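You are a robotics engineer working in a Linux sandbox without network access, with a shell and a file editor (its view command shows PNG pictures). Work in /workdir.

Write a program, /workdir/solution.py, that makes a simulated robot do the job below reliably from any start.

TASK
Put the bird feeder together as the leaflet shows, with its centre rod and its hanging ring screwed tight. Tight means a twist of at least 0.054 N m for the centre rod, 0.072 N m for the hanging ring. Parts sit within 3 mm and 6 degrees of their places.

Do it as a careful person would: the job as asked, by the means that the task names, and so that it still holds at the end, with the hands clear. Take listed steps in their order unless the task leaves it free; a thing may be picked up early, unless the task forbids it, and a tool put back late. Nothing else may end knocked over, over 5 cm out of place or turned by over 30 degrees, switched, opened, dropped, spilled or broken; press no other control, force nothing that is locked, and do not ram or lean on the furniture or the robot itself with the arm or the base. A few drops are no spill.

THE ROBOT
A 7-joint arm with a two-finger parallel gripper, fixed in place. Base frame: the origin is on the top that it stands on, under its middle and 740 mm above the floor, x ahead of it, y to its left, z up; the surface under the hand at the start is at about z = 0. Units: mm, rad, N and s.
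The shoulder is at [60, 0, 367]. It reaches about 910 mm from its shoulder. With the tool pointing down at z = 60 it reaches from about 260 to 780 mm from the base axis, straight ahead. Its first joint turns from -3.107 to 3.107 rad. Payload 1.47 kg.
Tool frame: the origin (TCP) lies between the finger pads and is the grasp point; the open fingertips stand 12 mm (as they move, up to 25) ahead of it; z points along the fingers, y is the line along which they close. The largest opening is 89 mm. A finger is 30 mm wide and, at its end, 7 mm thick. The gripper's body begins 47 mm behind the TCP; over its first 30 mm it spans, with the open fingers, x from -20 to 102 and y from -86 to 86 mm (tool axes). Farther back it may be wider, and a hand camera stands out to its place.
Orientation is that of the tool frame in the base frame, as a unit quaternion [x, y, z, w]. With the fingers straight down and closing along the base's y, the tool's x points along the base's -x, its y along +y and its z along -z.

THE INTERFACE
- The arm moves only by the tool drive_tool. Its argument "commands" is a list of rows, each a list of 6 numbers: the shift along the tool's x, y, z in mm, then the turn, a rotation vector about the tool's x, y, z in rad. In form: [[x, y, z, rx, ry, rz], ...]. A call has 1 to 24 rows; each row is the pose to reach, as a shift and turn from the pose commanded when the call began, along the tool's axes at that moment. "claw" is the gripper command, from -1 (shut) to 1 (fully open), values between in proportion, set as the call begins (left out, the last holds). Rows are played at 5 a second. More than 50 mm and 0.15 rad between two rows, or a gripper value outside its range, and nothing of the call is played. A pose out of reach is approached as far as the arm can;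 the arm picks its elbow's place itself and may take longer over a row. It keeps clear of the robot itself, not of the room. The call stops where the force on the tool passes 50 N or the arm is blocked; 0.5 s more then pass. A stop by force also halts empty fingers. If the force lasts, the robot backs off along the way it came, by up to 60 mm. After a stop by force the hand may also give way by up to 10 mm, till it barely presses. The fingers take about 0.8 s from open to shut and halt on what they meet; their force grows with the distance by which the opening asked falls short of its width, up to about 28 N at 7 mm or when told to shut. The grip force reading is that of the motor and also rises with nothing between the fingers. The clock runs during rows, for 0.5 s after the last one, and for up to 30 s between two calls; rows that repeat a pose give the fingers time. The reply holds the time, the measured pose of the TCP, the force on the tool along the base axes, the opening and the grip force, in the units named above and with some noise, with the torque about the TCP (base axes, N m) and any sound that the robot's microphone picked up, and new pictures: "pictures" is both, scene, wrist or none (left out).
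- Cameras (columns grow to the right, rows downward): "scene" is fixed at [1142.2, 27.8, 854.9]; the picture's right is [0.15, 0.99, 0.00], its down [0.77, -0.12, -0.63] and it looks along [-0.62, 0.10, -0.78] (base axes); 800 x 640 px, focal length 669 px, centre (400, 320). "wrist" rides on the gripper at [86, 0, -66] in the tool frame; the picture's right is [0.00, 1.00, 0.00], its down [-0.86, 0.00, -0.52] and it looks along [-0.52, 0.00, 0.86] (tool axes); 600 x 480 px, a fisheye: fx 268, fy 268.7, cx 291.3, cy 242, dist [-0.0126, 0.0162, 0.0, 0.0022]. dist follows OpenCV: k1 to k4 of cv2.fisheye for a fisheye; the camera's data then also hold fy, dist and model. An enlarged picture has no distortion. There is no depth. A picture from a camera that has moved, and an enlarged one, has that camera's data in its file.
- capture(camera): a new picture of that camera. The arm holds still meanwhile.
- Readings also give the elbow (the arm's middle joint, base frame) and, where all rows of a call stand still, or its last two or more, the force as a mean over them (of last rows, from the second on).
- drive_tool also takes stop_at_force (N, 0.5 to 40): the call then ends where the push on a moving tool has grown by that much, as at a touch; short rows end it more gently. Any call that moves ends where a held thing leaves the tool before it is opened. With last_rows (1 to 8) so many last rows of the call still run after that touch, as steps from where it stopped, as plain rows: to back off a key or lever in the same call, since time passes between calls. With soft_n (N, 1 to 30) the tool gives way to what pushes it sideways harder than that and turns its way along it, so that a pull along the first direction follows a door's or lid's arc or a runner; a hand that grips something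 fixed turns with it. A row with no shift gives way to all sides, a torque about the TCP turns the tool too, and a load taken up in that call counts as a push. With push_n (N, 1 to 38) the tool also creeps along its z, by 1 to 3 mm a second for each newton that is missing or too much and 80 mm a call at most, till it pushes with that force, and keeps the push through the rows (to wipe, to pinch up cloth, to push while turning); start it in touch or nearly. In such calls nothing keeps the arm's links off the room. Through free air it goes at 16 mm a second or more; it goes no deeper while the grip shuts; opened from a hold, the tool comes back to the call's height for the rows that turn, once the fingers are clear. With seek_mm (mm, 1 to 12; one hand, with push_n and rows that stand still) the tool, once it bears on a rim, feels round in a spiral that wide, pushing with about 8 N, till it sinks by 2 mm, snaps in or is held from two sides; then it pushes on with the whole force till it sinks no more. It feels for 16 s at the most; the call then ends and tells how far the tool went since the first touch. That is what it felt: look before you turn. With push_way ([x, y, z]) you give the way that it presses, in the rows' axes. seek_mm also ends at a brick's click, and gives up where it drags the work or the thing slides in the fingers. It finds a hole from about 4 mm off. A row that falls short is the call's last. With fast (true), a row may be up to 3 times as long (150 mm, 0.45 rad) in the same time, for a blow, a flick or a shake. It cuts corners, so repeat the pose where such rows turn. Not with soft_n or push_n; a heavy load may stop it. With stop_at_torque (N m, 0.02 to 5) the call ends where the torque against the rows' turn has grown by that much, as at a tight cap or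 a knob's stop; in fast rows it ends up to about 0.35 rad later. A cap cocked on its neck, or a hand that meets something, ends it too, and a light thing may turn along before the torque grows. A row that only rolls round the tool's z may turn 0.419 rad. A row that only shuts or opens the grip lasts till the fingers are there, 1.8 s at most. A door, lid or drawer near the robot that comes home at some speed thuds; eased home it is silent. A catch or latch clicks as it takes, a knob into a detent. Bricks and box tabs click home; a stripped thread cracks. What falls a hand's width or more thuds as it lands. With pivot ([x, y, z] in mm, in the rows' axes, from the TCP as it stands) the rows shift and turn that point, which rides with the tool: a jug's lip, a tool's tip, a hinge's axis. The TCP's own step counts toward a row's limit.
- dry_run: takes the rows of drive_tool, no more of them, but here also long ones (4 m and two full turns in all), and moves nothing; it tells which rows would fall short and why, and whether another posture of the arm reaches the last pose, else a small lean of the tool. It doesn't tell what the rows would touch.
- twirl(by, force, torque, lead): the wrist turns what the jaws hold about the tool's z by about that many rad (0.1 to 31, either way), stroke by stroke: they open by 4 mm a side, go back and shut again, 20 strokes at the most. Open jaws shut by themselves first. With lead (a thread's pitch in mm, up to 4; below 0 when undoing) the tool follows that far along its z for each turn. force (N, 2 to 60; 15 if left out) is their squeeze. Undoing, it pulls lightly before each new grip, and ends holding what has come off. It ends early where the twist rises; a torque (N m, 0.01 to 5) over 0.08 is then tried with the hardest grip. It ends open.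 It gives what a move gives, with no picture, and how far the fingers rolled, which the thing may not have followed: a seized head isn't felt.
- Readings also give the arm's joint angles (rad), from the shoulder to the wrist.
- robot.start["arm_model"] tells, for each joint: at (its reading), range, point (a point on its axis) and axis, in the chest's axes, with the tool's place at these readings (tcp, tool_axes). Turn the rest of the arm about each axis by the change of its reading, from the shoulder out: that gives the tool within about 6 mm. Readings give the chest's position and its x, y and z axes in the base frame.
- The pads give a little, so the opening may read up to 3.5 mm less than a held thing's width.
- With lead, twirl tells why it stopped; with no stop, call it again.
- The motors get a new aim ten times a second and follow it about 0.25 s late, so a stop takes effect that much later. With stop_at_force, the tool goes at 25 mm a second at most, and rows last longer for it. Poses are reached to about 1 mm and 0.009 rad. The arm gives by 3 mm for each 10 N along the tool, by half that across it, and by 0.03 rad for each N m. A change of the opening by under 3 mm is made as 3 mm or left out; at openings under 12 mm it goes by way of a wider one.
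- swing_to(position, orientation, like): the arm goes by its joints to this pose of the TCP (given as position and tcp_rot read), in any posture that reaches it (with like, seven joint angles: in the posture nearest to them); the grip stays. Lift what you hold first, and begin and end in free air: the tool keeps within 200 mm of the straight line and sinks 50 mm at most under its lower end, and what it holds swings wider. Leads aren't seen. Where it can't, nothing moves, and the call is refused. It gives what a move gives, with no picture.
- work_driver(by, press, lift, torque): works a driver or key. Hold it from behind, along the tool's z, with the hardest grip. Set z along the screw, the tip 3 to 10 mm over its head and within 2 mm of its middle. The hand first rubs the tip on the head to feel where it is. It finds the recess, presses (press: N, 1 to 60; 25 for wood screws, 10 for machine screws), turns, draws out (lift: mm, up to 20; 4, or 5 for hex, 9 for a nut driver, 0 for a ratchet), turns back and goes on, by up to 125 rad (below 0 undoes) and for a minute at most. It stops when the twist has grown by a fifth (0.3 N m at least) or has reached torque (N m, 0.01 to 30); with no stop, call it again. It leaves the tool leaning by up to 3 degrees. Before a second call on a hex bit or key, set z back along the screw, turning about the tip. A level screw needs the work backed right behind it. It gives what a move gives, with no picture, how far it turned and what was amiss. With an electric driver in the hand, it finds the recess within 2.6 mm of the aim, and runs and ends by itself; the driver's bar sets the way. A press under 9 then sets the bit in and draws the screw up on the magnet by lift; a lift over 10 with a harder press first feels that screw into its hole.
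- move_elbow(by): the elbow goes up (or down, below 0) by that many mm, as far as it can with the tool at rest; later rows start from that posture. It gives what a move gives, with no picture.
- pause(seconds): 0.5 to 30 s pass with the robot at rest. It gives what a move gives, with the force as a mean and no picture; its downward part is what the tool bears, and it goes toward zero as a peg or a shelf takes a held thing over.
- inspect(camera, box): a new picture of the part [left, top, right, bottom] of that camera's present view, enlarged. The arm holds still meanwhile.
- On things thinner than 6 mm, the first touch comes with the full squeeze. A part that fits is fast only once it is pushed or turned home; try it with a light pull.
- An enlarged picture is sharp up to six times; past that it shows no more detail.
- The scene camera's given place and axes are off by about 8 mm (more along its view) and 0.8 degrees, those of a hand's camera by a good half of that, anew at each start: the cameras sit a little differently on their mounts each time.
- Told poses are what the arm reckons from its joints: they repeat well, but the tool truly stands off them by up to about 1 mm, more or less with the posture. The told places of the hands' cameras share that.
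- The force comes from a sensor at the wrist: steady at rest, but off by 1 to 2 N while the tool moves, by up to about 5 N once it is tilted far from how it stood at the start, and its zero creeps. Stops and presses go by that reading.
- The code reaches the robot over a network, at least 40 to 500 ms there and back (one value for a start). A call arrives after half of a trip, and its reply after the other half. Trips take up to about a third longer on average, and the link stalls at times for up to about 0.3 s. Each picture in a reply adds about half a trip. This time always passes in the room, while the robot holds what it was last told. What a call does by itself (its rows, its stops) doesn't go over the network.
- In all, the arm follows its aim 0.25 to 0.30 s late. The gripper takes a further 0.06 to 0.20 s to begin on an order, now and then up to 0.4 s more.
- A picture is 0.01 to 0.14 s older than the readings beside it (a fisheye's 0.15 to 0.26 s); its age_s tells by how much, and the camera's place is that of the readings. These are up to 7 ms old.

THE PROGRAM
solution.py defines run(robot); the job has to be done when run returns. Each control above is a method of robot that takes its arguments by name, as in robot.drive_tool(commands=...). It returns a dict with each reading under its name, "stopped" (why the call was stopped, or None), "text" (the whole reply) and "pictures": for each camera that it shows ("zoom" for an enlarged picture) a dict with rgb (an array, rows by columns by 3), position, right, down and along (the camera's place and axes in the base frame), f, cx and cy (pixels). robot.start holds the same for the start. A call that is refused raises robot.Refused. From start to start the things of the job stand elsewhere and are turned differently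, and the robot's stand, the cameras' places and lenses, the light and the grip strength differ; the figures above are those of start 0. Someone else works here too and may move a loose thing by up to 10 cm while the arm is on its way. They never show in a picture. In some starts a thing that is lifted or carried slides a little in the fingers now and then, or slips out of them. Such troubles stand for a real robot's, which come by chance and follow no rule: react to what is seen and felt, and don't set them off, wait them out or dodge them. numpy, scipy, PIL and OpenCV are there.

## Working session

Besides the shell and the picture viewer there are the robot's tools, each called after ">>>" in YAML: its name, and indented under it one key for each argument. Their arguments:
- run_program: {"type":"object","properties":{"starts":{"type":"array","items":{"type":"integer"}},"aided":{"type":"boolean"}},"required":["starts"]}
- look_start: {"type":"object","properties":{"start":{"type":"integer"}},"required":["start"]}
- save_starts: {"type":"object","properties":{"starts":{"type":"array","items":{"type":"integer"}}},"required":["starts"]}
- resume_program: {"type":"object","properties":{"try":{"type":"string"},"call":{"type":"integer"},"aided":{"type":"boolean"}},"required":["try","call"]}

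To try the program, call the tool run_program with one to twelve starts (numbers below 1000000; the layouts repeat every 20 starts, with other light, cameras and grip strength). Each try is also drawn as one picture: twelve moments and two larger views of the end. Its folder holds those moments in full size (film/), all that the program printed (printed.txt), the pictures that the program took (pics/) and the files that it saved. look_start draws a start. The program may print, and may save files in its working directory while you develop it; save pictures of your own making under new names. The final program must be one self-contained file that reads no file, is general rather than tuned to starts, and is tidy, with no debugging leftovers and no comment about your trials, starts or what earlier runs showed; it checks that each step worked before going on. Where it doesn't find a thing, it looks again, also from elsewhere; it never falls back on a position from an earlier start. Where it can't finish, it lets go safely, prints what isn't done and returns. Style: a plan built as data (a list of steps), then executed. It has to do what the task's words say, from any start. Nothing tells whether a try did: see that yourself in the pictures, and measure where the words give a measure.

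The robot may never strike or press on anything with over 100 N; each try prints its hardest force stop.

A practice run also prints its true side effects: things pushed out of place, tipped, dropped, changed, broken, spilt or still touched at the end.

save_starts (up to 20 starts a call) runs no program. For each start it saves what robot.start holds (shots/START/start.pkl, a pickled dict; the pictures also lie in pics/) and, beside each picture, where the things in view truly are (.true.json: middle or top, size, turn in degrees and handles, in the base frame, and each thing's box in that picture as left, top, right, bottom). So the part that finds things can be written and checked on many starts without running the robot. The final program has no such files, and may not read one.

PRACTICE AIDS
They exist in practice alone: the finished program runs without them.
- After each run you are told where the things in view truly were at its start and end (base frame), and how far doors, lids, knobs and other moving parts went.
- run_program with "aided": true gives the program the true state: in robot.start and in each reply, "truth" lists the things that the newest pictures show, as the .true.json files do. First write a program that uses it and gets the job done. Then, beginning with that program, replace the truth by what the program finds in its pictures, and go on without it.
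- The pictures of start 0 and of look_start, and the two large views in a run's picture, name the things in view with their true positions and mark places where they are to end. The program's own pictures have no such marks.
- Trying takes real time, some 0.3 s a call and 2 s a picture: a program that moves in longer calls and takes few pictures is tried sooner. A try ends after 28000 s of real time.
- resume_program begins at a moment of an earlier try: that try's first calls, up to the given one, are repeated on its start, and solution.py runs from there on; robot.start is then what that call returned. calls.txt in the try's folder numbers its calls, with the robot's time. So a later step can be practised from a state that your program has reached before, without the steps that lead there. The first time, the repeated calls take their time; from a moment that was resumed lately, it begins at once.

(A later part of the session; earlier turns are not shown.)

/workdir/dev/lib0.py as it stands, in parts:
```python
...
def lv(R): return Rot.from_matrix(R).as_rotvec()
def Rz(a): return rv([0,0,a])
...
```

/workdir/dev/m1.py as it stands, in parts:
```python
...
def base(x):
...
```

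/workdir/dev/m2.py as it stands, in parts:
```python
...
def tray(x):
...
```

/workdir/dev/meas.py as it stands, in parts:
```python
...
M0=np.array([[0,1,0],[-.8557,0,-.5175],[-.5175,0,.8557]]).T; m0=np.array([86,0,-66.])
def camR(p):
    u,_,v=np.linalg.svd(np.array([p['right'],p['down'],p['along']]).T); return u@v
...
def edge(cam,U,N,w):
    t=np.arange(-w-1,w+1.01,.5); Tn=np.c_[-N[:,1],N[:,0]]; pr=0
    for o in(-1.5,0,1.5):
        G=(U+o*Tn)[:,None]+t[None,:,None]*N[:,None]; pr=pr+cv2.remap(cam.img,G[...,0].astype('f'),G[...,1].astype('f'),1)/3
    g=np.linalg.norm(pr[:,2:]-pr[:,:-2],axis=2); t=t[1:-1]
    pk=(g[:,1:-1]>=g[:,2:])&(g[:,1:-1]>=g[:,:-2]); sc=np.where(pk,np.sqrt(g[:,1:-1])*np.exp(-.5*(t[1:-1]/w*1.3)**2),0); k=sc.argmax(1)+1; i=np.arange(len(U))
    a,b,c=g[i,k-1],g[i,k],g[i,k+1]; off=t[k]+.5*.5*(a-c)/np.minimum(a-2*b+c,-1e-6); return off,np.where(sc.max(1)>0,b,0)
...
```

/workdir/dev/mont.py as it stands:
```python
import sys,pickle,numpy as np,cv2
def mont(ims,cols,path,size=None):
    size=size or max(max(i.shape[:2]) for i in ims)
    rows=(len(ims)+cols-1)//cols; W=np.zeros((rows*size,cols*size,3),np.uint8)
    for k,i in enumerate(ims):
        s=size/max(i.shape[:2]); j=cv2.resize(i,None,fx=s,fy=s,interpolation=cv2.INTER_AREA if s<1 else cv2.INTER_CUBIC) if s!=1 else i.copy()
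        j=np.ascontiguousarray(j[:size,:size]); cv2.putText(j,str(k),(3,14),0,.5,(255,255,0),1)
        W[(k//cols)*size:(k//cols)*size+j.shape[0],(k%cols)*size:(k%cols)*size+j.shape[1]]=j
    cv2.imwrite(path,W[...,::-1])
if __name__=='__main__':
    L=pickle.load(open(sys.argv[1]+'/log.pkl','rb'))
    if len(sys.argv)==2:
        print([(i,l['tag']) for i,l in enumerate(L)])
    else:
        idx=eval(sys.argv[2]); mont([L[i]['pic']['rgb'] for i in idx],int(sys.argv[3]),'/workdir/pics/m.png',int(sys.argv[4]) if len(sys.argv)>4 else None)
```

View /workdir/pics/m.png

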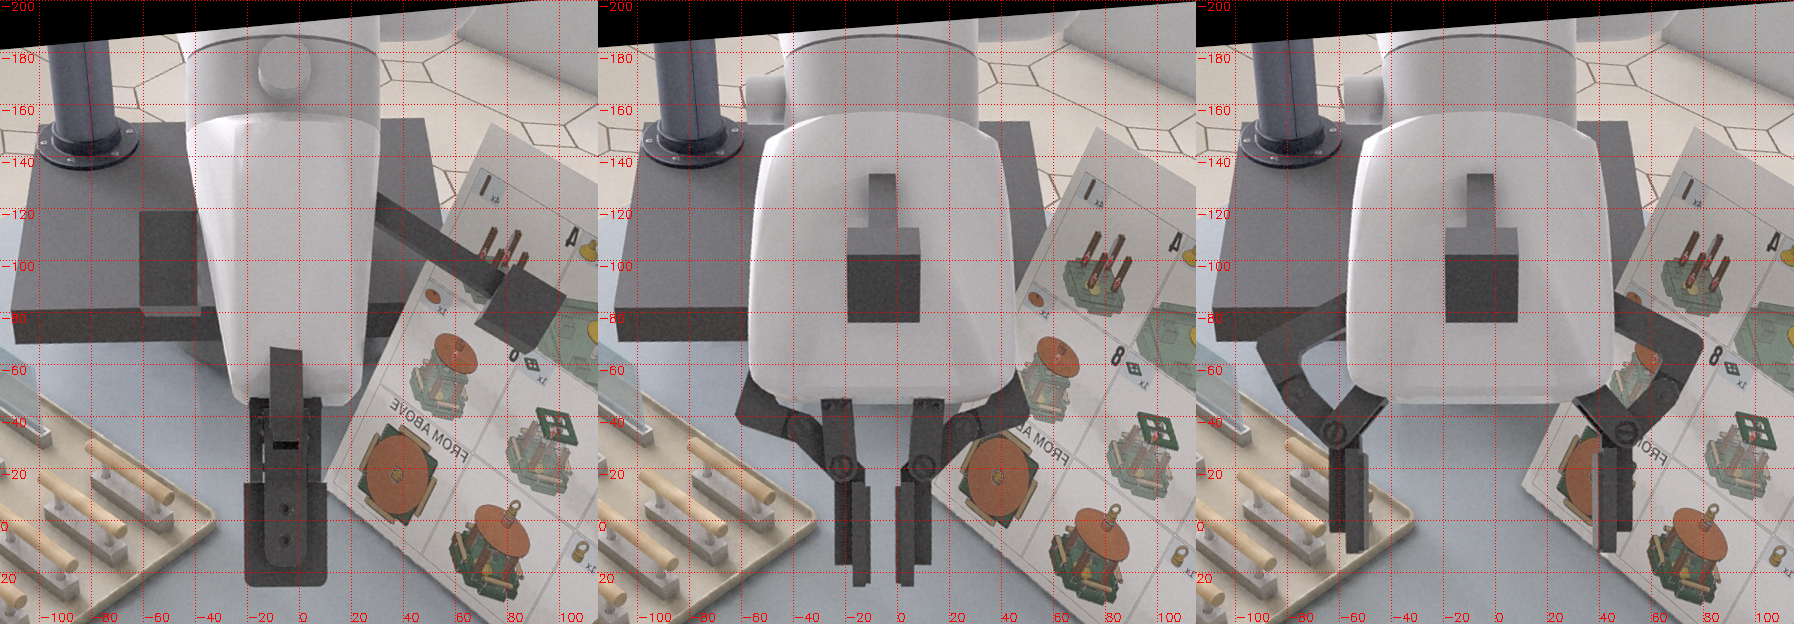

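```bash
cd /workdir/dev
cat > m5.py <<'EOF'
from meas import *
import json,os
np.set_printoptions(precision=4)
ims=[]
for s in [0,1,2,3,4,5,6,8,9,20,21,22]:
    st=pickle.load(open(f'/workdir/shots/{s}/start.pkl','rb')); m=st['arm_model']; R=np.array(m['tool_axes']).T; w=st['pictures']['wrist']
    print(s,lv(R.T@camR(w)@M0.T),(w['position']-st['position']-R@m0).round(1), (np.array(m['tcp'])+st['chest position']-st['position']).round(1))
    th=json.load(open(f'/workdir/shots/{s}/pics/000_scene.true.json'))['things']
    f=[t for t in th if t['name']=='copper roof'][0]; P=[t for t in th if t['name']=='clear pane']; b=[t for t in th if t['name']=='feeder base'][0]
    yaw=np.radians(P[0]['yaw']); o=np.mean([t['centre'] for t in P],0)-Rz(yaw)@[167.6,144.2,0]; o[2]=0
    print('    tray1 origin',o.round(0),P[0]['yaw'],'roof',((f['centre']-o)@Rz(yaw)).round(0)[:2],f['yaw']-P[0]['yaw'],'base',((b['centre']-o)@Rz(yaw)).round(0)[:2],b['yaw']-P[0]['yaw'],'robot',(-o@Rz(yaw)).round(0)[:2])
    p=st['pictures']['scene']; g=np.mgrid[-150:550:2.,-720:320:2.]; W=o+np.stack([g[1],g[0],0*g[0]+4],-1)@Rz(yaw).T; v=(W-p['position'])@camR(p)
    ims.append(cv2.remap(p['rgb'],(p['cx']+p['f']*v[...,0]/v[...,2]).astype('f'),(p['cy']+p['f']*v[...,1]/v[...,2]).astype('f'),1)[::-1])
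cv2.imwrite('/workdir/pics/m.png',np.vstack([np.hstack(ims[i:i+3]) for i in(0,3,6)])[...,::-1])
EOF
python3 m5.py
```

```text
0 [-0.0006 -0.0001  0.0009] [ 0.7 -1.6  0.2] [ 0.1 -0.2  0. ]
    tray1 origin [431. 255.   0.] 135.0 roof [-437.  141.] -2.0 base [-202.   99.] 4.0 robot [124. 485.]
1 [ 0.0009  0.0019 -0.0004] [-1.7  1.4 -0. ] [-0.3  0.  -0.1]
    tray1 origin [501. 255.   0.] 135.0 roof [-442.  160.] 0.0 base [-205.   97.] -1.0 robot [174. 535.]
2 [-0.0002  0.0009  0.0012] [-1.  -1.6  0.1] [-0.2 -0.1 -0.1]
    tray1 origin [ 575. -385.    0.] 0.0 roof [-441.  130.] -2.0 base [-229.   48.] 0.0 robot [-575.  385.]
3 [-0.0007  0.0003  0.0017] [1.  0.3 0.1] [-0.1 -0.1  0. ]
    tray1 origin [501. 325.   0.] 135.0 roof [-424.  141.] -7.0 base [-203.  105.] -3.0 robot [124. 585.]
4 [ 0.0003 -0.0001  0.0013] [-2.1 -0.6  0.2] [ 0.  -0.2  0. ]
    tray1 origin [431. 255.   0.] 135.0 roof [-443.  159.] 0.0 base [-240.   72.] -3.0 robot [124. 485.]
5 [-0.0002  0.0001  0.0001] [-1.6 -0.6  0.4] [0.1 0.1 0.2]
    tray1 origin [679. 135.   0.] 45.0 roof [-449.  152.] 1.0 base [-230.  128.] -7.0 robot [-575.  385.]
6 [0.0006 0.0014 0.0001] [0.6 1.2 0.4] [0.2 0.  0. ]
    tray1 origin [488. 247.   0.] 131.0 roof [-455.  113.] 4.0 base [-228.   57.] 1.0 robot [134. 530.]
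8 [ 0.002   0.0004 -0.    ] [ 1.1 -0.5  0.2] [0.  0.1 0. ]
    tray1 origin [501. 255.   0.] 135.0 roof [-441.  149.] 2.0 base [-208.  135.] -1.0 robot [174. 535.]
9 [0.0017 0.0012 0.0003] [ 1.  -0.8 -0.1] [-0.1  0.2 -0.2]
    tray1 origin [679. 135.   0.] 45.0 roof [-450.  154.] 1.0 base [-233.  134.] -2.0 robot [-575.  385.]
20 [ 0.0006  0.     -0.0014] [0. 1. 0.] [ 0.  -0.2  0. ]
    tray1 origin [431. 255.   0.] 135.0 roof [-437.  141.] -2.0 base [-202.   99.] 4.0 robot [124. 485.]
21 [ 0.0003  0.0006 -0.0009] [-1.6 -0.9  0.3] [ 0.  -0.1  0.2]
    tray1 origin [501. 255.   0.] 135.0 roof [-442.  160.] 0.0 base [-205.   97.] -1.0 robot [174. 535.]
22 [-0.0007  0.0003 -0.0009] [-1.1  1.5  0.3] [-0.1 -0.2  0.1]
    tray1 origin [ 575. -385.    0.] 0.0 roof [-441.  130.] -2.0 base [-229.   48.] 0.0 robot [-575.  385.]
```

View /workdir/pics/m.png

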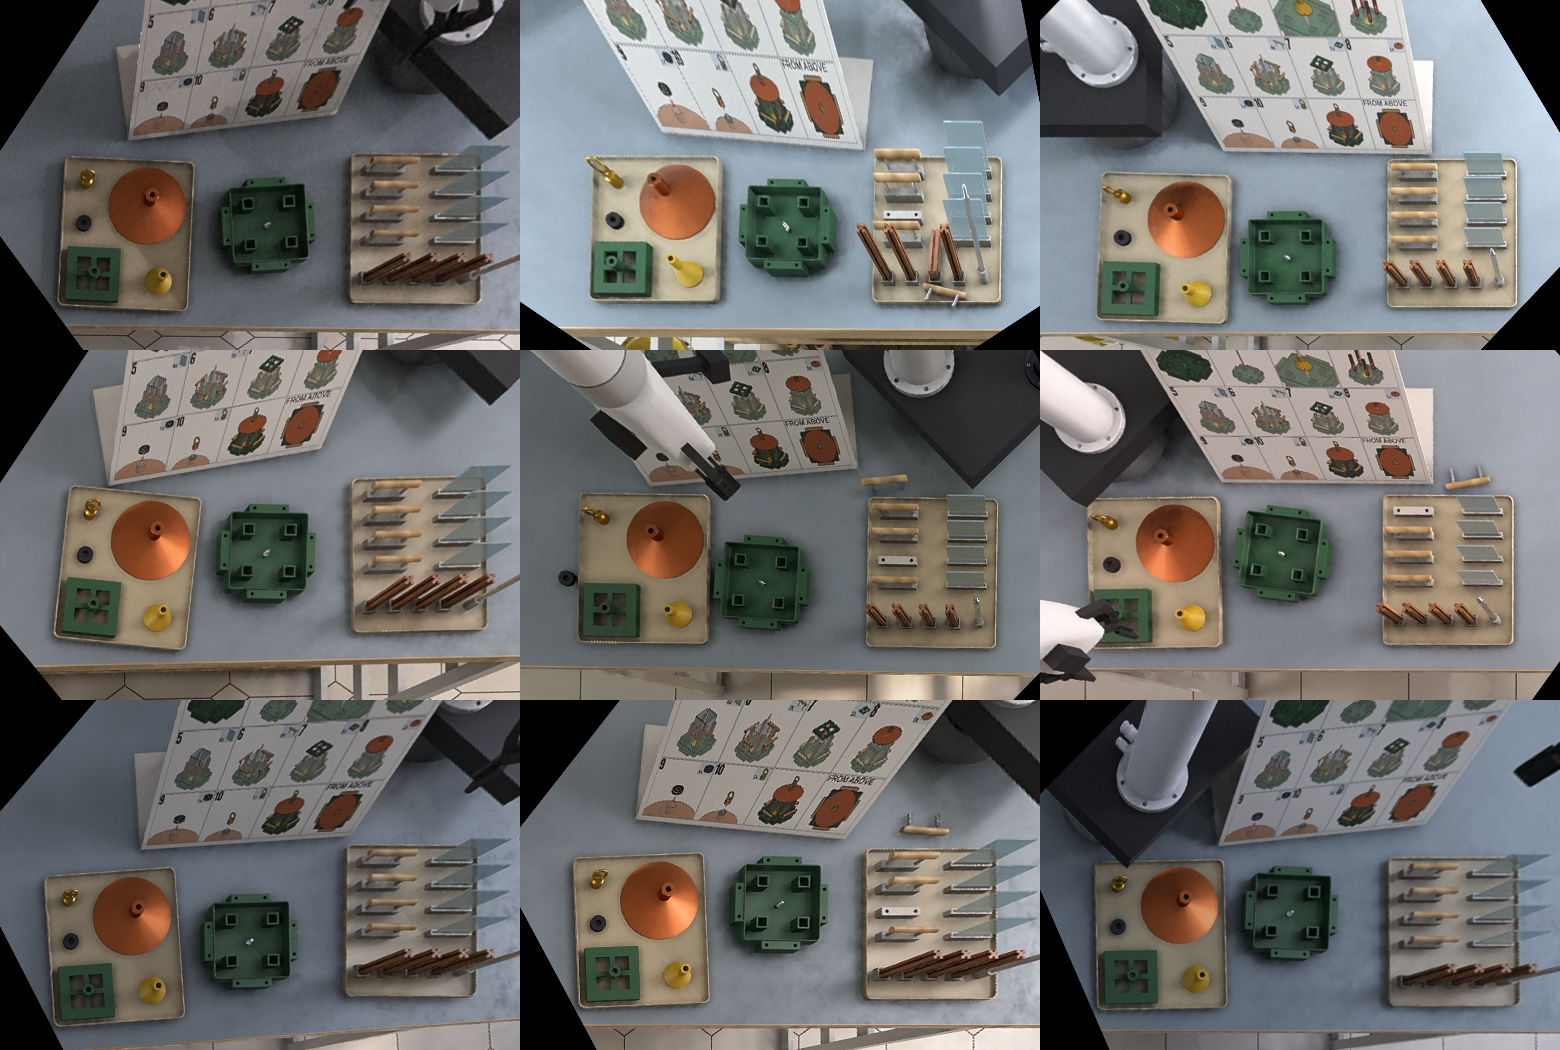

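```bash
mkdir -p /workdir/src && cd /workdir
cat > src/a_geom.py <<'EOF'
"""Assembles the bird feeder in the order of its leaflet.

The hand camera is calibrated on the feeder base. Every part is found by fitting
its outline to pictures, measured again in the fingers, set in its place by
sight and touch, and checked there. Units: mm, rad, N. Poses are 4 x 4 matrices.
"""
import functools
import itertools
from dataclasses import dataclass

import cv2
import numpy as np
from scipy.optimize import least_squares
from scipy.spatial import ConvexHull
from scipy.spatial.transform import Rotation

rad = np.radians
norm = np.linalg.norm
inv = np.linalg.inv
UP = np.array([0.0, 0.0, 1.0])
QUARTERS = [k * np.pi / 2 for k in range(4)]


class Trouble(Exception):
    """A step did not work; the message says what was seen or felt."""


# ---------------------------------------------------------------- geometry

def turn(vector):
    return cv2.Rodrigues(np.array(vector, float))[0]


def turn_of(matrix):
    return Rotation.from_matrix(matrix[:3, :3]).as_rotvec()


def pose(position=(0, 0, 0), rotation=(0, 0, 0)):
    """A pose from a position and a rotation matrix or rotation vector."""
    result = np.eye(4)
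    result[:3, :3] = rotation if np.ndim(rotation) == 2 else turn(rotation)
    result[:3, 3] = position
    return result


def spin(angle):
    return pose(rotation=(0, 0, angle))


def carry(frame, points):
    return np.asarray(points, float) @ frame[:3, :3].T + frame[:3, 3]


def shifted(frame, shift):
    return pose(frame[:3, 3] + shift, frame[:3, :3])


def raised(frame, height):
    return shifted(frame, height * UP)


def heading(frame):
    return np.arctan2(frame[1, 0], frame[0, 0])


def lean(frame):
    """The angle between a frame's z and the vertical."""
    return np.arccos(np.clip(frame[2, 2], -1, 1))


def apart(a, b):
    return norm(a[:3, 3] - b[:3, 3])


def wrap(angle, period=2 * np.pi):
    return (angle + period / 2) % period - period / 2


def unit(vector):
    return vector / (norm(vector, axis=-1, keepdims=True) + 1e-12)


def around(axis, count):
    """Unit vectors evenly spread around an axis."""
    axis = unit(np.asarray(axis, float))
    first = unit(np.cross(axis, (0, 1, 0) if abs(axis[1]) < 0.9 else (1, 0, 0)))
    angles = np.arange(count) * 2 * np.pi / count
    return np.outer(np.cos(angles), first) + np.outer(np.sin(angles), np.cross(axis, first))


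def along(a, b, step, margin=0.0):
    """Points on the line from a to b, a margin clear of its ends."""
    length = norm(b - a)
    margin = min(margin, length / 3)
    count = max(2, int(np.ceil((length - 2 * margin) / step)) + 1)
    return a + np.outer(np.linspace(margin, length - margin, count), unit(b - a))


def corners(low, high):
    return np.array(list(itertools.product(*zip(low, high))), float)


def pointing_down(yaw, pitch=0.0, roll=0.0):
    """Tool axes with x along yaw; pitch swings the fingers toward x, roll about x."""
    return turn((0, 0, yaw)) @ np.diag([1.0, -1, -1]) @ turn((0, pitch, 0)) @ turn((roll, 0, 0))


class Solid:
    """A convex lump: its bounding planes and points along its edges."""

    def __init__(self, vertices):
        hull = ConvexHull(vertices)
        self.planes = np.unique(hull.equations.round(5), axis=0)
        self.centre = (vertices.min(0) + vertices.max(0)) / 2
        self.radius = norm(vertices - self.centre, axis=1).max()
        self.vertices = vertices
        points = []
        for face, others in enumerate(hull.neighbors):
            for k, other in enumerate(others):
                if other > face and hull.equations[face, :3] @ hull.equations[other, :3] < 0.9999:
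                    a, b = vertices[np.delete(hull.simplices[face], k)]
                    points.append(along(a, b, max(4.0, self.radius / 20)))
        self.points = np.unique(np.vstack(points).round(2), axis=0)

    def distance(self, points):
        return (points @ self.planes[:, :3].T + self.planes[:, 3]).max(1)

    def hides(self, points, eye):
        depth = points @ self.planes[:, :3].T + self.planes[:, 3] + 0.2
        slope = (eye - points) @ self.planes[:, :3].T
        crossing = -depth / np.where(abs(slope) < 1e-9, 1e-9, slope)
        enters = np.where(slope < 0, crossing, 0).max(1)
        leaves = np.where(slope >= 0, crossing, 1).min(1)
        return np.maximum(enters, 0) < np.minimum(leaves, 1)


class Shape:
    """A rigid thing: convex lumps, and the edges that show in a picture."""

    def __init__(self, clear=False):
        self.clear = clear
        self.solids, self.lines, self.circles, self.flanks = [], [], [], []

    def lump(self, vertices):
        self.solids.append(Solid(np.asarray(vertices, float)))

    def block(self, low, high, frame=np.eye(4), seen=True):
        points = carry(frame, corners(low, high))
        self.lump(points)
        if seen:
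            self.lines += [(points[i], points[i | bit]) for i in range(8) for bit in (1, 2, 4) if not i & bit]

    def square(self, low, high, z, frame=np.eye(4)):
        points = carry(frame, corners((*low, z), (*high, z)))[[0, 2, 6, 4]]
        self.lines += list(zip(points, np.roll(points, 1, 0)))

    def circle(self, centre, radius, axis=UP):
        self.circles.append((np.array(centre, float), radius, unit(np.array(axis, float))))

    def round(self, a, b, radius, radius_b=None, rims=(True, True)):
        """A cylinder or cone from a to b."""
        a, b = np.array(a, float), np.array(b, float)
        radius_b = radius if radius_b is None else radius_b
        ring = around(b - a, 16)
        self.lump(np.r_[a + radius * ring, b + radius_b * ring])
        self.flanks.append((a, b, radius, radius_b))
        for shown, centre, size in zip(rims, (a, b), (radius, radius_b)):
            if shown:
                self.circle(centre, size, b - a)

    @functools.cached_property
    def vertices(self):
        return np.vstack([solid.vertices for solid in self.solids])

    @functools.cached_property
    def centre(self):
        return (self.vertices.min(0) + self.vertices.max(0)) / 2

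    @functools.cached_property
    def radius(self):
        return norm(self.vertices - self.centre, axis=1).max()

    @functools.cached_property
    def balls(self):
        return np.array([s.centre for s in self.solids]), np.array([s.radius for s in self.solids])

    def outline(self, eye, step):
        """Points on the edges, with their directions, for an eye in the shape's frame."""
        lines = list(self.lines)
        for a, b, radius, radius_b in self.flanks:
            axis = unit(b - a)
            height = (eye - a) @ axis
            out = eye - a - height * axis
            cosine = (radius + (radius_b - radius) * height / norm(b - a)) / (norm(out) + 1e-9)
            if abs(cosine) < 1:
                for side in (-1, 1):
                    way = cosine * unit(out) + side * np.sqrt(1 - cosine ** 2) * np.cross(axis, unit(out))
                    lines.append((a + radius * way, b + radius_b * way))
        points = [along(a, b, step, 1.0) for a, b in lines]
        ways = [np.tile(unit(b - a), (len(p), 1)) for (a, b), p in zip(lines, points)]
        for centre, radius, axis in self.circles:
            ring = around(axis, max(12, int(2 * np.pi * radius / step)))
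            points.append(centre + radius * ring)
            ways.append(np.cross(axis, ring))
        return np.vstack(points), np.vstack(ways)

    def hides(self, points, eye):
        """Which points the shape hides from an eye, all in its own frame."""
        hidden = np.zeros(len(points), bool)
        sight = unit(points - eye)
        for solid in self.solids:
            near = ~hidden & (norm(np.cross(sight, solid.centre - eye), axis=1) < solid.radius)
            if near.any():
                hidden[near] = solid.hides(points[near], eye)
        return hidden


@dataclass
class Body:
    shape: Shape
    pose: np.ndarray

    @property
    def centre(self):
        return carry(self.pose, self.shape.centre)

    @property
    def vertices(self):
        return carry(self.pose, self.shape.vertices)

    def hides(self, points, eye):
        back = inv(self.pose)
        return self.shape.hides(carry(back, points), carry(back, eye))

    def distance(self, points):
        local = carry(inv(self.pose), points)
        return np.min([solid.distance(local) for solid in self.shape.solids], 0)


def gap_between(a, b, limit):
    """The room between two bodies, counted up to a limit."""
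    if norm(a.centre - b.centre) - a.shape.radius - b.shape.radius > limit:
        return limit
    there = inv(b.pose) @ a.pose
    back = inv(there)
    (centres_a, radii_a), (centres_b, radii_b) = a.shape.balls, b.shape.balls
    rough = norm(carry(there, centres_a)[:, None] - centres_b, axis=2) - radii_a[:, None] - radii_b
    for i, j in zip(*np.nonzero(rough < limit)):
        one, other = a.shape.solids[i], b.shape.solids[j]
        if other.distance(carry(there, one.centre[None]))[0] - one.radius > limit:
            continue
        if one.distance(carry(back, other.centre[None]))[0] - other.radius > limit:
            continue
        limit = min(limit, other.distance(carry(there, one.points)).min(),
                    one.distance(carry(back, other.points)).min())
    return limit

EOF
cat > src/b_shapes.py <<'EOF'

# ---------------------------------------------------------------- the things
# A part's frame lies in the middle of its foot, with z up as it stands in the feeder.

TRAY_FLOOR = 4.0
SOCKET, SOCKET_TOP, BASE_FLOOR = 40.0, 26.0, 8.0
LEDGE, LEDGE_TOP, PIN = 83.0, 22.0, 28.0
STUD_TOP, ROD_FOOT = 24.0, 14.0


def base_shape():
    shape = Shape()
    shape.block((-73, -73, 0), (73, 73, BASE_FLOOR), seen=False)
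    for side in map(spin, QUARTERS):
        shape.block((72, -73, 0), (75, 73, 26), side, seen=False)
        shape.block((74, -38, 0), (91, 38, LEDGE_TOP), side)
        shape.block((SOCKET - 11.3, SOCKET - 11.3, BASE_FLOOR - 1), (SOCKET + 11.3, SOCKET + 11.3, SOCKET_TOP), side)
        shape.square((SOCKET - 9.3,) * 2, (SOCKET + 9.3,) * 2, SOCKET_TOP, side)
        for y in (-PIN, PIN):
            shape.circle(carry(side, (LEDGE, y, LEDGE_TOP)), 3.4)
    shape.round((0, 0, BASE_FLOOR), (0, 0, ROD_FOOT), 5, rims=(False, True))
    shape.round((0, 0, ROD_FOOT), (0, 0, STUD_TOP - 1), 3, rims=(False, False))
    shape.circle((0, 0, STUD_TOP), 2)
    return shape


def rod_shape():
    shape = Shape()
    shape.round((0, 0, 0), (0, 0, 147), 5)
    shape.round((0, 0, 147), (0, 0, 157), 3, rims=(False, False))
    shape.circle((0, 0, 158), 2.2)
    return shape


def funnel_shape(radius, brim, neck, shoulder, top):
    shape = Shape()
    shape.round((0, 0, 0), (0, 0, brim), radius, rims=(False, False))
    shape.round((0, 0, brim), (0, 0, shoulder), radius, neck)
    shape.round((0, 0, shoulder), (0, 0, top), neck, rims=(False, True))
    shape.circle((0, 0, top), 5.6)
    return shape


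def post_shape():
    shape = Shape()
    shape.block((-4.2, -4.2, 0), (4.2, 4.2, 100), seen=False)
    for side in map(spin, QUARTERS):
        shape.block((2.2, 2.2, 0), (7.9, 7.9, 100), side, seen=False)
        path = carry(side, [(7.9, 2.2, 0), (7.9, 7.9, 0), (2.2, 7.9, 0)])
        shape.lines += [(point, point + 100 * UP) for point in path]
        shape.lines += [(path[k] + z * UP, path[k + 1] + z * UP) for k in (0, 1) for z in (0, 100)]
        for z in (0, 100):
            notch = carry(side, [(7.9, 2.2, z), (4.2, 2.2, z), (4.2, -2.2, z), (7.9, -2.2, z)])
            shape.lines += list(zip(notch, notch[1:]))
    return shape


def pane_shape():
    shape = Shape(clear=True)
    shape.block((-35.5, -1.5, 0), (35.5, 1.5, 80))
    return shape


def perch_shape():
    shape = Shape()
    shape.round((-43.6, 0, 36), (43.6, 0, 36), 6)
    for x in (-PIN, PIN):
        shape.round((x, 0, 0), (x, 0, 31), 3, rims=(True, False))
    return shape


def frame_shape():
    shape = Shape()
    shape.block((-52.3, -52.3, 0), (52.3, 52.3, 11.5))
    shape.round((0, 0, 11.5), (0, 0, 23), 10.7, rims=(False, True))
    shape.circle((0, 0, 23), 5.6)
    for side in map(spin, QUARTERS):
        shape.square((5, 5), (32.6, 32.6), 11.5, side)
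    return shape


def washer_shape():
    shape = Shape()
    shape.round((0, 0, 0), (0, 0, 6.5), 15)
    shape.circle((0, 0, 6.5), 5.6)
    shape.circle((0, 0, 0), 5.6)
    return shape


def ring_shape():
    shape = Shape()
    shape.round((0, 0, 0), (0, 0, 14), 11.5)
    shape.round((0, 0, 14), (0, 0, 17.5), 11.5, 8.5, rims=(False, False))
    loop = (0, 0, 30) + 12.6 * around((0, 1, 0), 14)
    for a, b in zip(loop, np.roll(loop, 1, 0)):
        shape.round(a, b, 2.5, rims=(False, False))
    return shape


def tray_shape(low, high):
    shape = Shape()
    (x0, y0), (x1, y1) = low, high
    shape.block((x0, y0, 0), (x1, y1, TRAY_FLOOR), seen=False)
    for a, b in (((x0, y0), (x1, y0 + 4)), ((x0, y1 - 4), (x1, y1)), ((x0, y0), (x0 + 4, y1)), ((x1 - 4, y0), (x1, y1))):
        shape.block((*a, 0), (*b, 12), seen=False)
    for x in (x0, x1):
        shape.lines.append((np.array([x, y0 + 12, 12.0]), np.array([x, y1 - 12, 12.0])))
    for y in (y0, y1):
        shape.lines.append((np.array([x0 + 12, y, 12.0]), np.array([x1 - 12, y, 12.0])))
    return shape


HOLDERS = {
    "rod": [pose((193.5, 0, TRAY_FLOOR))],
    "post": [pose((48 * k, 0, TRAY_FLOOR)) for k in range(4)],
    "pane": [pose((167.6, 73.6 + 47 * k, TRAY_FLOOR)) for k in range(4)],
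    "perch": [pose((29.9, 73.6 + 47 * k, TRAY_FLOOR)) for k in range(4)],
}
HOLDER_DEPTH = {"rod": 25.0, "post": 12.0, "pane": 14.0, "perch": 14.0}


def rack_shape():
    """The tray with the holders; its frame lies in the first post's holder."""
    shape = tray_shape((-28, -44), (232, 253))
    for kind, half in (("post", (11, 11)), ("pane", (39, 5)), ("perch", (37.9, 7.8))):
        for holder in HOLDERS[kind]:
            shape.block((-half[0], -half[1], -1), (*half, HOLDER_DEPTH[kind]), holder)
    foot = HOLDERS["rod"][0][:3, 3]
    shape.round(foot, foot + HOLDER_DEPTH["rod"] * UP, 8.7)
    return shape


def leaflet_shape():
    """The standing leaflet; its frame lies in the middle of its lower edge."""
    shape = Shape()
    foot, top, back = (np.array([[-210.0, y, z], [210.0, y, z]]) for y, z in ((0, 0), (160, 290), (200, 0)))
    shape.lump(np.r_[foot, top, back])
    shape.lines += [(foot[0], foot[1]), (foot[0], top[0]), (foot[1], top[1]), (top[0], top[1])]
    return shape


def stand_shape():
    """The robot's own stand and column, in the base frame."""
    shape = Shape()
    shape.block((-150, -150, 60), (150, 150, 100), seen=False)
    shape.round((0, 0, 0), (0, 0, 60), 90)
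    shape.round((60, 0, 100), (60, 0, 420), 66)
    return shape


def fingertip(opening):
    """How far the fingertips stand ahead of the TCP: they swing on links."""
    return np.sqrt(55.0 ** 2 - (opening / 2 - 9) ** 2) - 30.0


@functools.lru_cache(None)
def hand_shape(opening):
    shape = Shape()
    tip, inner = fingertip(opening), opening / 2
    for side in (spin(0), spin(np.pi)):
        rim = [(x * sign, z) for sign in (-1, 1) for x, z in ((15.5, tip - 39), (15.5, tip - 3), (12.5, tip))]
        shape.lump(carry(side, [(x, y, z) for x, z in rim for y in (inner, inner + 7)]))
        shape.block((-8.5, inner + 6, tip - 42), (8.5, inner + 13.5, tip - 8), side, seen=False)
        links = [(inner + 6, tip - 40), (inner + 20, tip - 40), (min(inner + 52, 87), tip - 62),
                 (min(inner + 52, 87), tip - 82), (45, -85), (12, -46)]
        shape.lump(carry(side, [(x, y, z) for y, z in links for x in (-14, 14)]))
    shape.lump(np.r_[corners((-25, -51, -47), (25, 51, -46)), corners((-37, -51, -150), (37, 51, -149))])
    shape.block((-57, -16, -120), (-30, 16, -78), seen=False)
    shape.lump([(x, y, z) for x, z in ((30, -128), (30, -110), (85, -95), (80, -86)) for y in (-6, 6)])
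    shape.lump([(x, y, z) for x, z in ((73, -76), (95, -64), (108, -86), (86, -99)) for y in (-14, 14)])
    return shape


SHAPES = {
    "base": base_shape(), "rod": rod_shape(), "cone": funnel_shape(27, 2.5, 9.5, 20.5, 34), "post": post_shape(),
    "pane": pane_shape(), "perch": perch_shape(), "frame": frame_shape(), "roof": funnel_shape(77.8, 2, 12.8, 22, 40),
    "washer": washer_shape(), "ring": ring_shape(), "rack": rack_shape(), "tray": tray_shape((-130, -148), (130, 148)),
    "leaflet": leaflet_shape(), "stand": stand_shape(),
}

EOF
cat > src/c_vision.py <<'EOF'

# ---------------------------------------------------------------- seeing

class View:
    """A picture with the pose of its camera (x right, y down, z ahead)."""

    def __init__(self, picture, tool=None, mount=None, covers=()):
        self.rgb = picture["rgb"]
        self.focal = np.array([picture["f"], picture.get("fy", picture["f"])])
        self.middle = np.array([picture["cx"], picture["cy"]])
        self.bend = picture.get("dist") if picture.get("model") == "fisheye" else None
        self.size = np.array(self.rgb.shape[1::-1])
        self.tool, self.covers = tool, list(covers)
        self.pose = told_pose(picture) if tool is None else tool @ mount
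        self.tones = np.sqrt(self.rgb.astype(np.float32) + 4) * 16
        self.tones *= 170 / np.percentile(self.tones, 75)
        self.blurs = {}

    @property
    def eye(self):
        return self.pose[:3, 3]

    def pixels(self, local):
        """Picture places of points given in the camera's frame."""
        if self.bend is None:
            flat = local[..., :2] / np.maximum(local[..., 2:], 1e-3)
        else:
            out = norm(local[..., :2], axis=-1, keepdims=True) + 1e-9
            angle = np.arctan2(out, local[..., 2:])
            flat = local[..., :2] / out * angle * np.polyval([*self.bend[::-1], 1], angle ** 2)
        return self.middle + self.focal * flat

    def project(self, points):
        return self.pixels((points - self.eye) @ self.pose[:3, :3])

    def inside(self, pixels, margin=4):
        within = ((pixels > margin) & (pixels < self.size - 1 - margin)).all(-1)
        if self.bend is not None:
            within &= norm(pixels - self.middle, axis=-1) < 1.07 * self.focal[0] - margin
        return within

    def scale(self, point):
        """Pixels to a millimetre at a point."""
        offset = point - self.eye
        return self.focal[0] / max(norm(offset) if self.bend is not None else offset @ self.pose[:3, 2], 1.0)

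    def blurred(self, sigma):
        sigma = round(max(sigma, 0.8), 1)
        if sigma not in self.blurs:
            self.blurs[sigma] = cv2.GaussianBlur(self.tones, (0, 0), sigma)
        return self.blurs[sigma]

    def sees(self, points, covers=()):
        seen = self.inside(self.project(points))
        for body in (*self.covers, *covers):
            if not body.shape.clear and seen.any():
                seen[seen] = ~body.hides(points[seen], self.eye)
        return seen


def told_pose(picture):
    u, _, v = np.linalg.svd(np.array([picture["right"], picture["down"], picture["along"]]).T)
    return pose(picture["position"], u @ v)


def sample(image, pixels):
    """The image's values at any array of picture places."""
    flat = np.clip(pixels, -1e4, 1e4).reshape(-1, 2).astype(np.float32)
    grid = np.resize(flat, (len(flat) // 2048 + 1, 2048, 2))
    values = cv2.remap(image, grid, None, cv2.INTER_LINEAR, borderMode=cv2.BORDER_REPLICATE)
    return values.reshape(grid.shape[0] * 2048, -1)[:len(flat)].reshape(*pixels.shape[:-1], -1)


def visible_edges(body, view, covers, spacing=6.0):
    """The body's edge points that the view shows, with their normals in the picture."""
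    eye = carry(inv(body.pose), view.eye)
    points, ways = body.shape.outline(eye, max(spacing / view.scale(body.centre), 0.8))
    shown = ~body.shape.hides(points, eye)
    points, ways = carry(body.pose, points[shown]), ways[shown] @ body.pose[:3, :3].T
    shown = view.sees(points, covers) & (abs((unit(points - view.eye) * ways).sum(1)) < 0.985)
    points, ways = points[shown], ways[shown]
    course = unit(view.project(points + 0.1 * ways) - view.project(points))
    return points, course[:, ::-1] * (-1, 1)


@dataclass
class Match:
    """Edge points of a body and where one view shows edges next to them."""
    points: np.ndarray
    normals: np.ndarray
    pixels: np.ndarray
    weights: np.ndarray
    scale: float

    def misses(self, view, points):
        return ((view.project(points) - self.pixels) * self.normals).sum(-1) / self.scale


def match_edges(body, view, covers, window):
    points, normals = visible_edges(body, view, covers)
    scale = view.scale(body.centre)
    if not len(points):
        return Match(points, normals, normals, np.zeros(0), scale)
    pixels, reach = view.project(points), max(window * scale, 1.5)
    steps = np.arange(-reach - 1, reach + 1.01, 0.5)
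    across = pixels[:, None] + steps[:, None] * normals[:, None]
    course = (normals[:, ::-1] * (1, -1))[:, None]
    profile = np.mean([sample(view.blurred(0.8), across + k * course) for k in (-2, 0, 2)], 0)
    slope, steps = norm(profile[:, 2:] - profile[:, :-2], axis=2), steps[1:-1]
    peaks = (slope[:, 1:-1] >= slope[:, 2:]) & (slope[:, 1:-1] >= slope[:, :-2])
    merit = peaks * np.sqrt(slope[:, 1:-1]) * np.exp(-0.85 * (steps[1:-1] / reach) ** 2)
    best, rows = merit.argmax(1) + 1, np.arange(len(points))
    before, top, after = (slope[rows, best + k] for k in (-1, 0, 1))
    offset = steps[best] + np.clip(0.25 * (before - after) / np.minimum(before - 2 * top + after, -1e-6), -0.3, 0.3)
    weights = np.clip((top - 1.8) / 4, 0, 1) * (merit.max(1) > 0)
    return Match(points, normals, pixels + offset[:, None] * normals, weights, scale)


def support(body, views, covers=(), within=0.6):
    """The share of the body's visible outline that the pictures bear out."""
    hits = []
    for view in views:
        match = match_edges(body, view, covers, 2 * within)
        near = abs(match.misses(view, match.points)) < max(within, 0.8 / match.scale)
        hits.append(np.minimum(2 * match.weights, 1) * near)
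    hits = np.concatenate(hits)
    return hits.sum() / max(len(hits), 25)


def refine(body, views, freedom, covers=(), axes=None, windows=(1.6, 1.1, 0.8, 0.6)):
    """Fits the body's outline to the pictures and returns the moved body.

    freedom holds the expected errors in three shifts and three turns along axes
    (the base frame's, at the body's middle, if left out).
    """
    axes = pose(body.centre) if axes is None else axes
    freedom, held = np.array(freedom, float), inv(axes) @ body.pose
    change = np.zeros(6)

    def moved(vector):
        return axes @ pose(vector[:3] * freedom[:3], vector[3:] * freedom[3:]) @ held

    for window in windows:
        now = Body(body.shape, moved(change))
        matches = [(view, match_edges(now, view, covers, window)) for view in views]
        count = sum(len(match.points) for _, match in matches)
        if count < 6:
            break
        trust = np.concatenate([match.weights for _, match in matches]) * min(1.0, 40 / count) / 0.2 ** 2
        back = inv(now.pose)

        def misses(vector):
            frame = moved(vector) @ back
            return np.concatenate([match.misses(view, carry(frame, match.points)) for view, match in matches])

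        for _ in range(3):
            miss = misses(change)
            slopes = np.array([(misses(change + 1e-3 * step) - miss) / 1e-3 for step in np.eye(6)]).T
            weights = trust / (1 + (miss / (0.35 * window)) ** 2)
            change -= np.linalg.solve(slopes.T * weights @ slopes + np.eye(6), slopes.T @ (weights * miss) + change)
    return Body(body.shape, moved(change))


def contrast(body, views, covers, shifts, step):
    """For each shift of the body, how strongly the pictures change across its outline."""
    total, count = np.zeros(len(shifts)), 0
    for view in views:
        reach = max(0.6 * step * view.scale(body.centre), 1.2)
        points, normals = visible_edges(body, view, covers, max(7.0, 2 * reach))
        if len(points):
            pixels, image = view.project(points + shifts[:, None]), view.blurred(0.45 * reach)
            change = norm(sample(image, pixels + reach * normals) - sample(image, pixels - reach * normals), axis=2)
            total += (change / (change + 14) * view.inside(pixels)).sum(1)
            count += len(points)
    return total / max(count, 20)


def grid(reach, step):
    count = int(np.ceil(reach / step - 1e-6))
    return np.arange(-count, count + 1) * step


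def search(body, views, reach, swing=0.0, covers=(), axes=None, finest=1.0):
    """Slides and turns the body in the x-y plane of axes to where its outline shows best."""
    axes = pose(body.centre) if axes is None else axes
    step = max(finest, reach / 10, body.shape.radius * swing / 24)
    while True:
        plane = np.array([(x, y, 0) for x in grid(reach, step) for y in grid(reach, step)])
        shifts, best = plane @ axes[:3, :3].T, (-1, None)
        for angle in grid(swing, 1.5 * step / body.shape.radius):
            turned = Body(body.shape, axes @ spin(angle) @ inv(axes) @ body.pose)
            scores = contrast(turned, views, covers, shifts, step)
            best = max(best, (scores.max(), shifted(turned.pose, shifts[scores.argmax()])), key=lambda b: b[0])
        axes = shifted(axes, carry(best[1], body.shape.centre) - body.centre)
        body = Body(body.shape, best[1])
        if step <= finest:
            return body
        reach, swing = 1.5 * step, min(swing, 2 * step / body.shape.radius)
        step = max(finest, step / 2.5)


def top_view(view, frame, half, pitch):
    """The picture laid out on the x-y plane of a frame: colours, points and where they show."""
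    x, y = np.meshgrid(grid(half[0], pitch), grid(half[1], pitch))
    points = carry(frame, np.stack([x, y, 0 * x], -1))
    pixels = view.project(points)
    smooth = cv2.GaussianBlur(view.rgb.astype(np.float32), (0, 0), max(0.7, 0.4 * pitch * view.scale(frame[:3, 3])))
    return sample(smooth, pixels), points, view.inside(pixels)

EOF
cat > dev/tools.py <<'EOF'
import sys,pickle,glob,json; sys.path.insert(0,'/workdir/dev')
import numpy as np
np.set_printoptions(precision=2,suppress=True,linewidth=200)
for f in sorted(glob.glob('/workdir/src/*.py')): exec(compile(open(f).read(),f,'exec'),globals())
from mont import mont
M0=np.array([[0,1,0],[-.8557,0,-.5175],[-.5175,0,.8557]]).T; m0=np.array([86,0,-66.])
def overlay(view,bodies,covers=(),crop=True,size=600,pad=15,gamma=1):
    U=[view.project(visible_edges(b,view,covers,3)[0]) for b in bodies]; A=np.vstack(U)
    lo,hi=np.zeros(2,int),view.size
    if crop and len(A): lo=np.maximum(A.min(0)-pad,0).astype(int); hi=np.minimum(A.max(0)+pad,view.size).astype(int)
    im=view.rgb[lo[1]:hi[1],lo[0]:hi[0]]; k=size/max(im.shape[:2]); im=cv2.resize(im,None,fx=k,fy=k,interpolation=cv2.INTER_CUBIC)
    if gamma!=1: im=(255*(im/255.)**gamma).astype(np.uint8)
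    for j,V in enumerate(U):
        for u in (V-lo+.5)*k-.5: cv2.circle(im,tuple((u*16).astype(int).tolist()),11,[(255,0,255),(0,255,255),(255,255,0)][j%3],-1,16,4)
    return im
def oldview(l,cal=pickle.load(open('/workdir/dev/cal0.pkl','rb'))):
    if l['camera']=='scene': return View(l['pic'])
    T=told_pose(l['pic'])[:3,:3]@M0.T
    return View(l['pic'],pose(l['pic']['position']-T@m0-[1.2,-1.2,0],T),pose(m0+cal[3:],turn(cal[:3])@M0))
def start(s): return pickle.load(open(f'/workdir/shots/{s}/start.pkl','rb'))
def truth(s): return json.load(open(f'/workdir/shots/{s}/pics/000_scene.true.json'))['things']
def show(ims,cols=3,size=None): mont(ims,min(cols,len(ims)),'/workdir/pics/m.png',size)
def xyz(T): return np.r_[T[:3,3],np.degrees(heading(T)),np.degrees(lean(T))]
EOF
cat > dev/t1.py <<'EOF'
from tools import *
import time
L4=pickle.load(open('/workdir/runs/004_start0/log.pkl','rb')); L5=pickle.load(open('/workdir/runs/005_start0/log.pkl','rb'))
rack=Body(SHAPES['rack'],pose((431.45,254.64,0),(0,0,rad(135)))); tray=Body(SHAPES['tray'],pose((722,-160,0),(0,0,rad(133))))
t=time.time(); tray=search(tray,[oldview(L5[14]),oldview(L5[24])],40,.05); print(time.time()-t,xyz(tray.pose))
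lf=Body(SHAPES['leaflet'],rack.pose@pose((-268,295,0),(0,0,rad(7)))); st=Body(SHAPES['stand'],np.eye(4))
st.shape.block((-150,-150,60),(150,150,100))
vs=[oldview(L4[10]),oldview(L5[14]),oldview(L4[0]),View(start(0)['pictures']['scene']),View(start(20)['pictures']['scene']),View(start(4)['pictures']['scene'])]
show([overlay(v,[rack,tray,lf,st] if i<5 else [st],crop=False,size=640) for i,v in enumerate(vs)])
EOF
cd dev; python3 t1.py
```

```text
0.23703670501708984 [ 711.6 -141.8    0.   133.     0. ]
```

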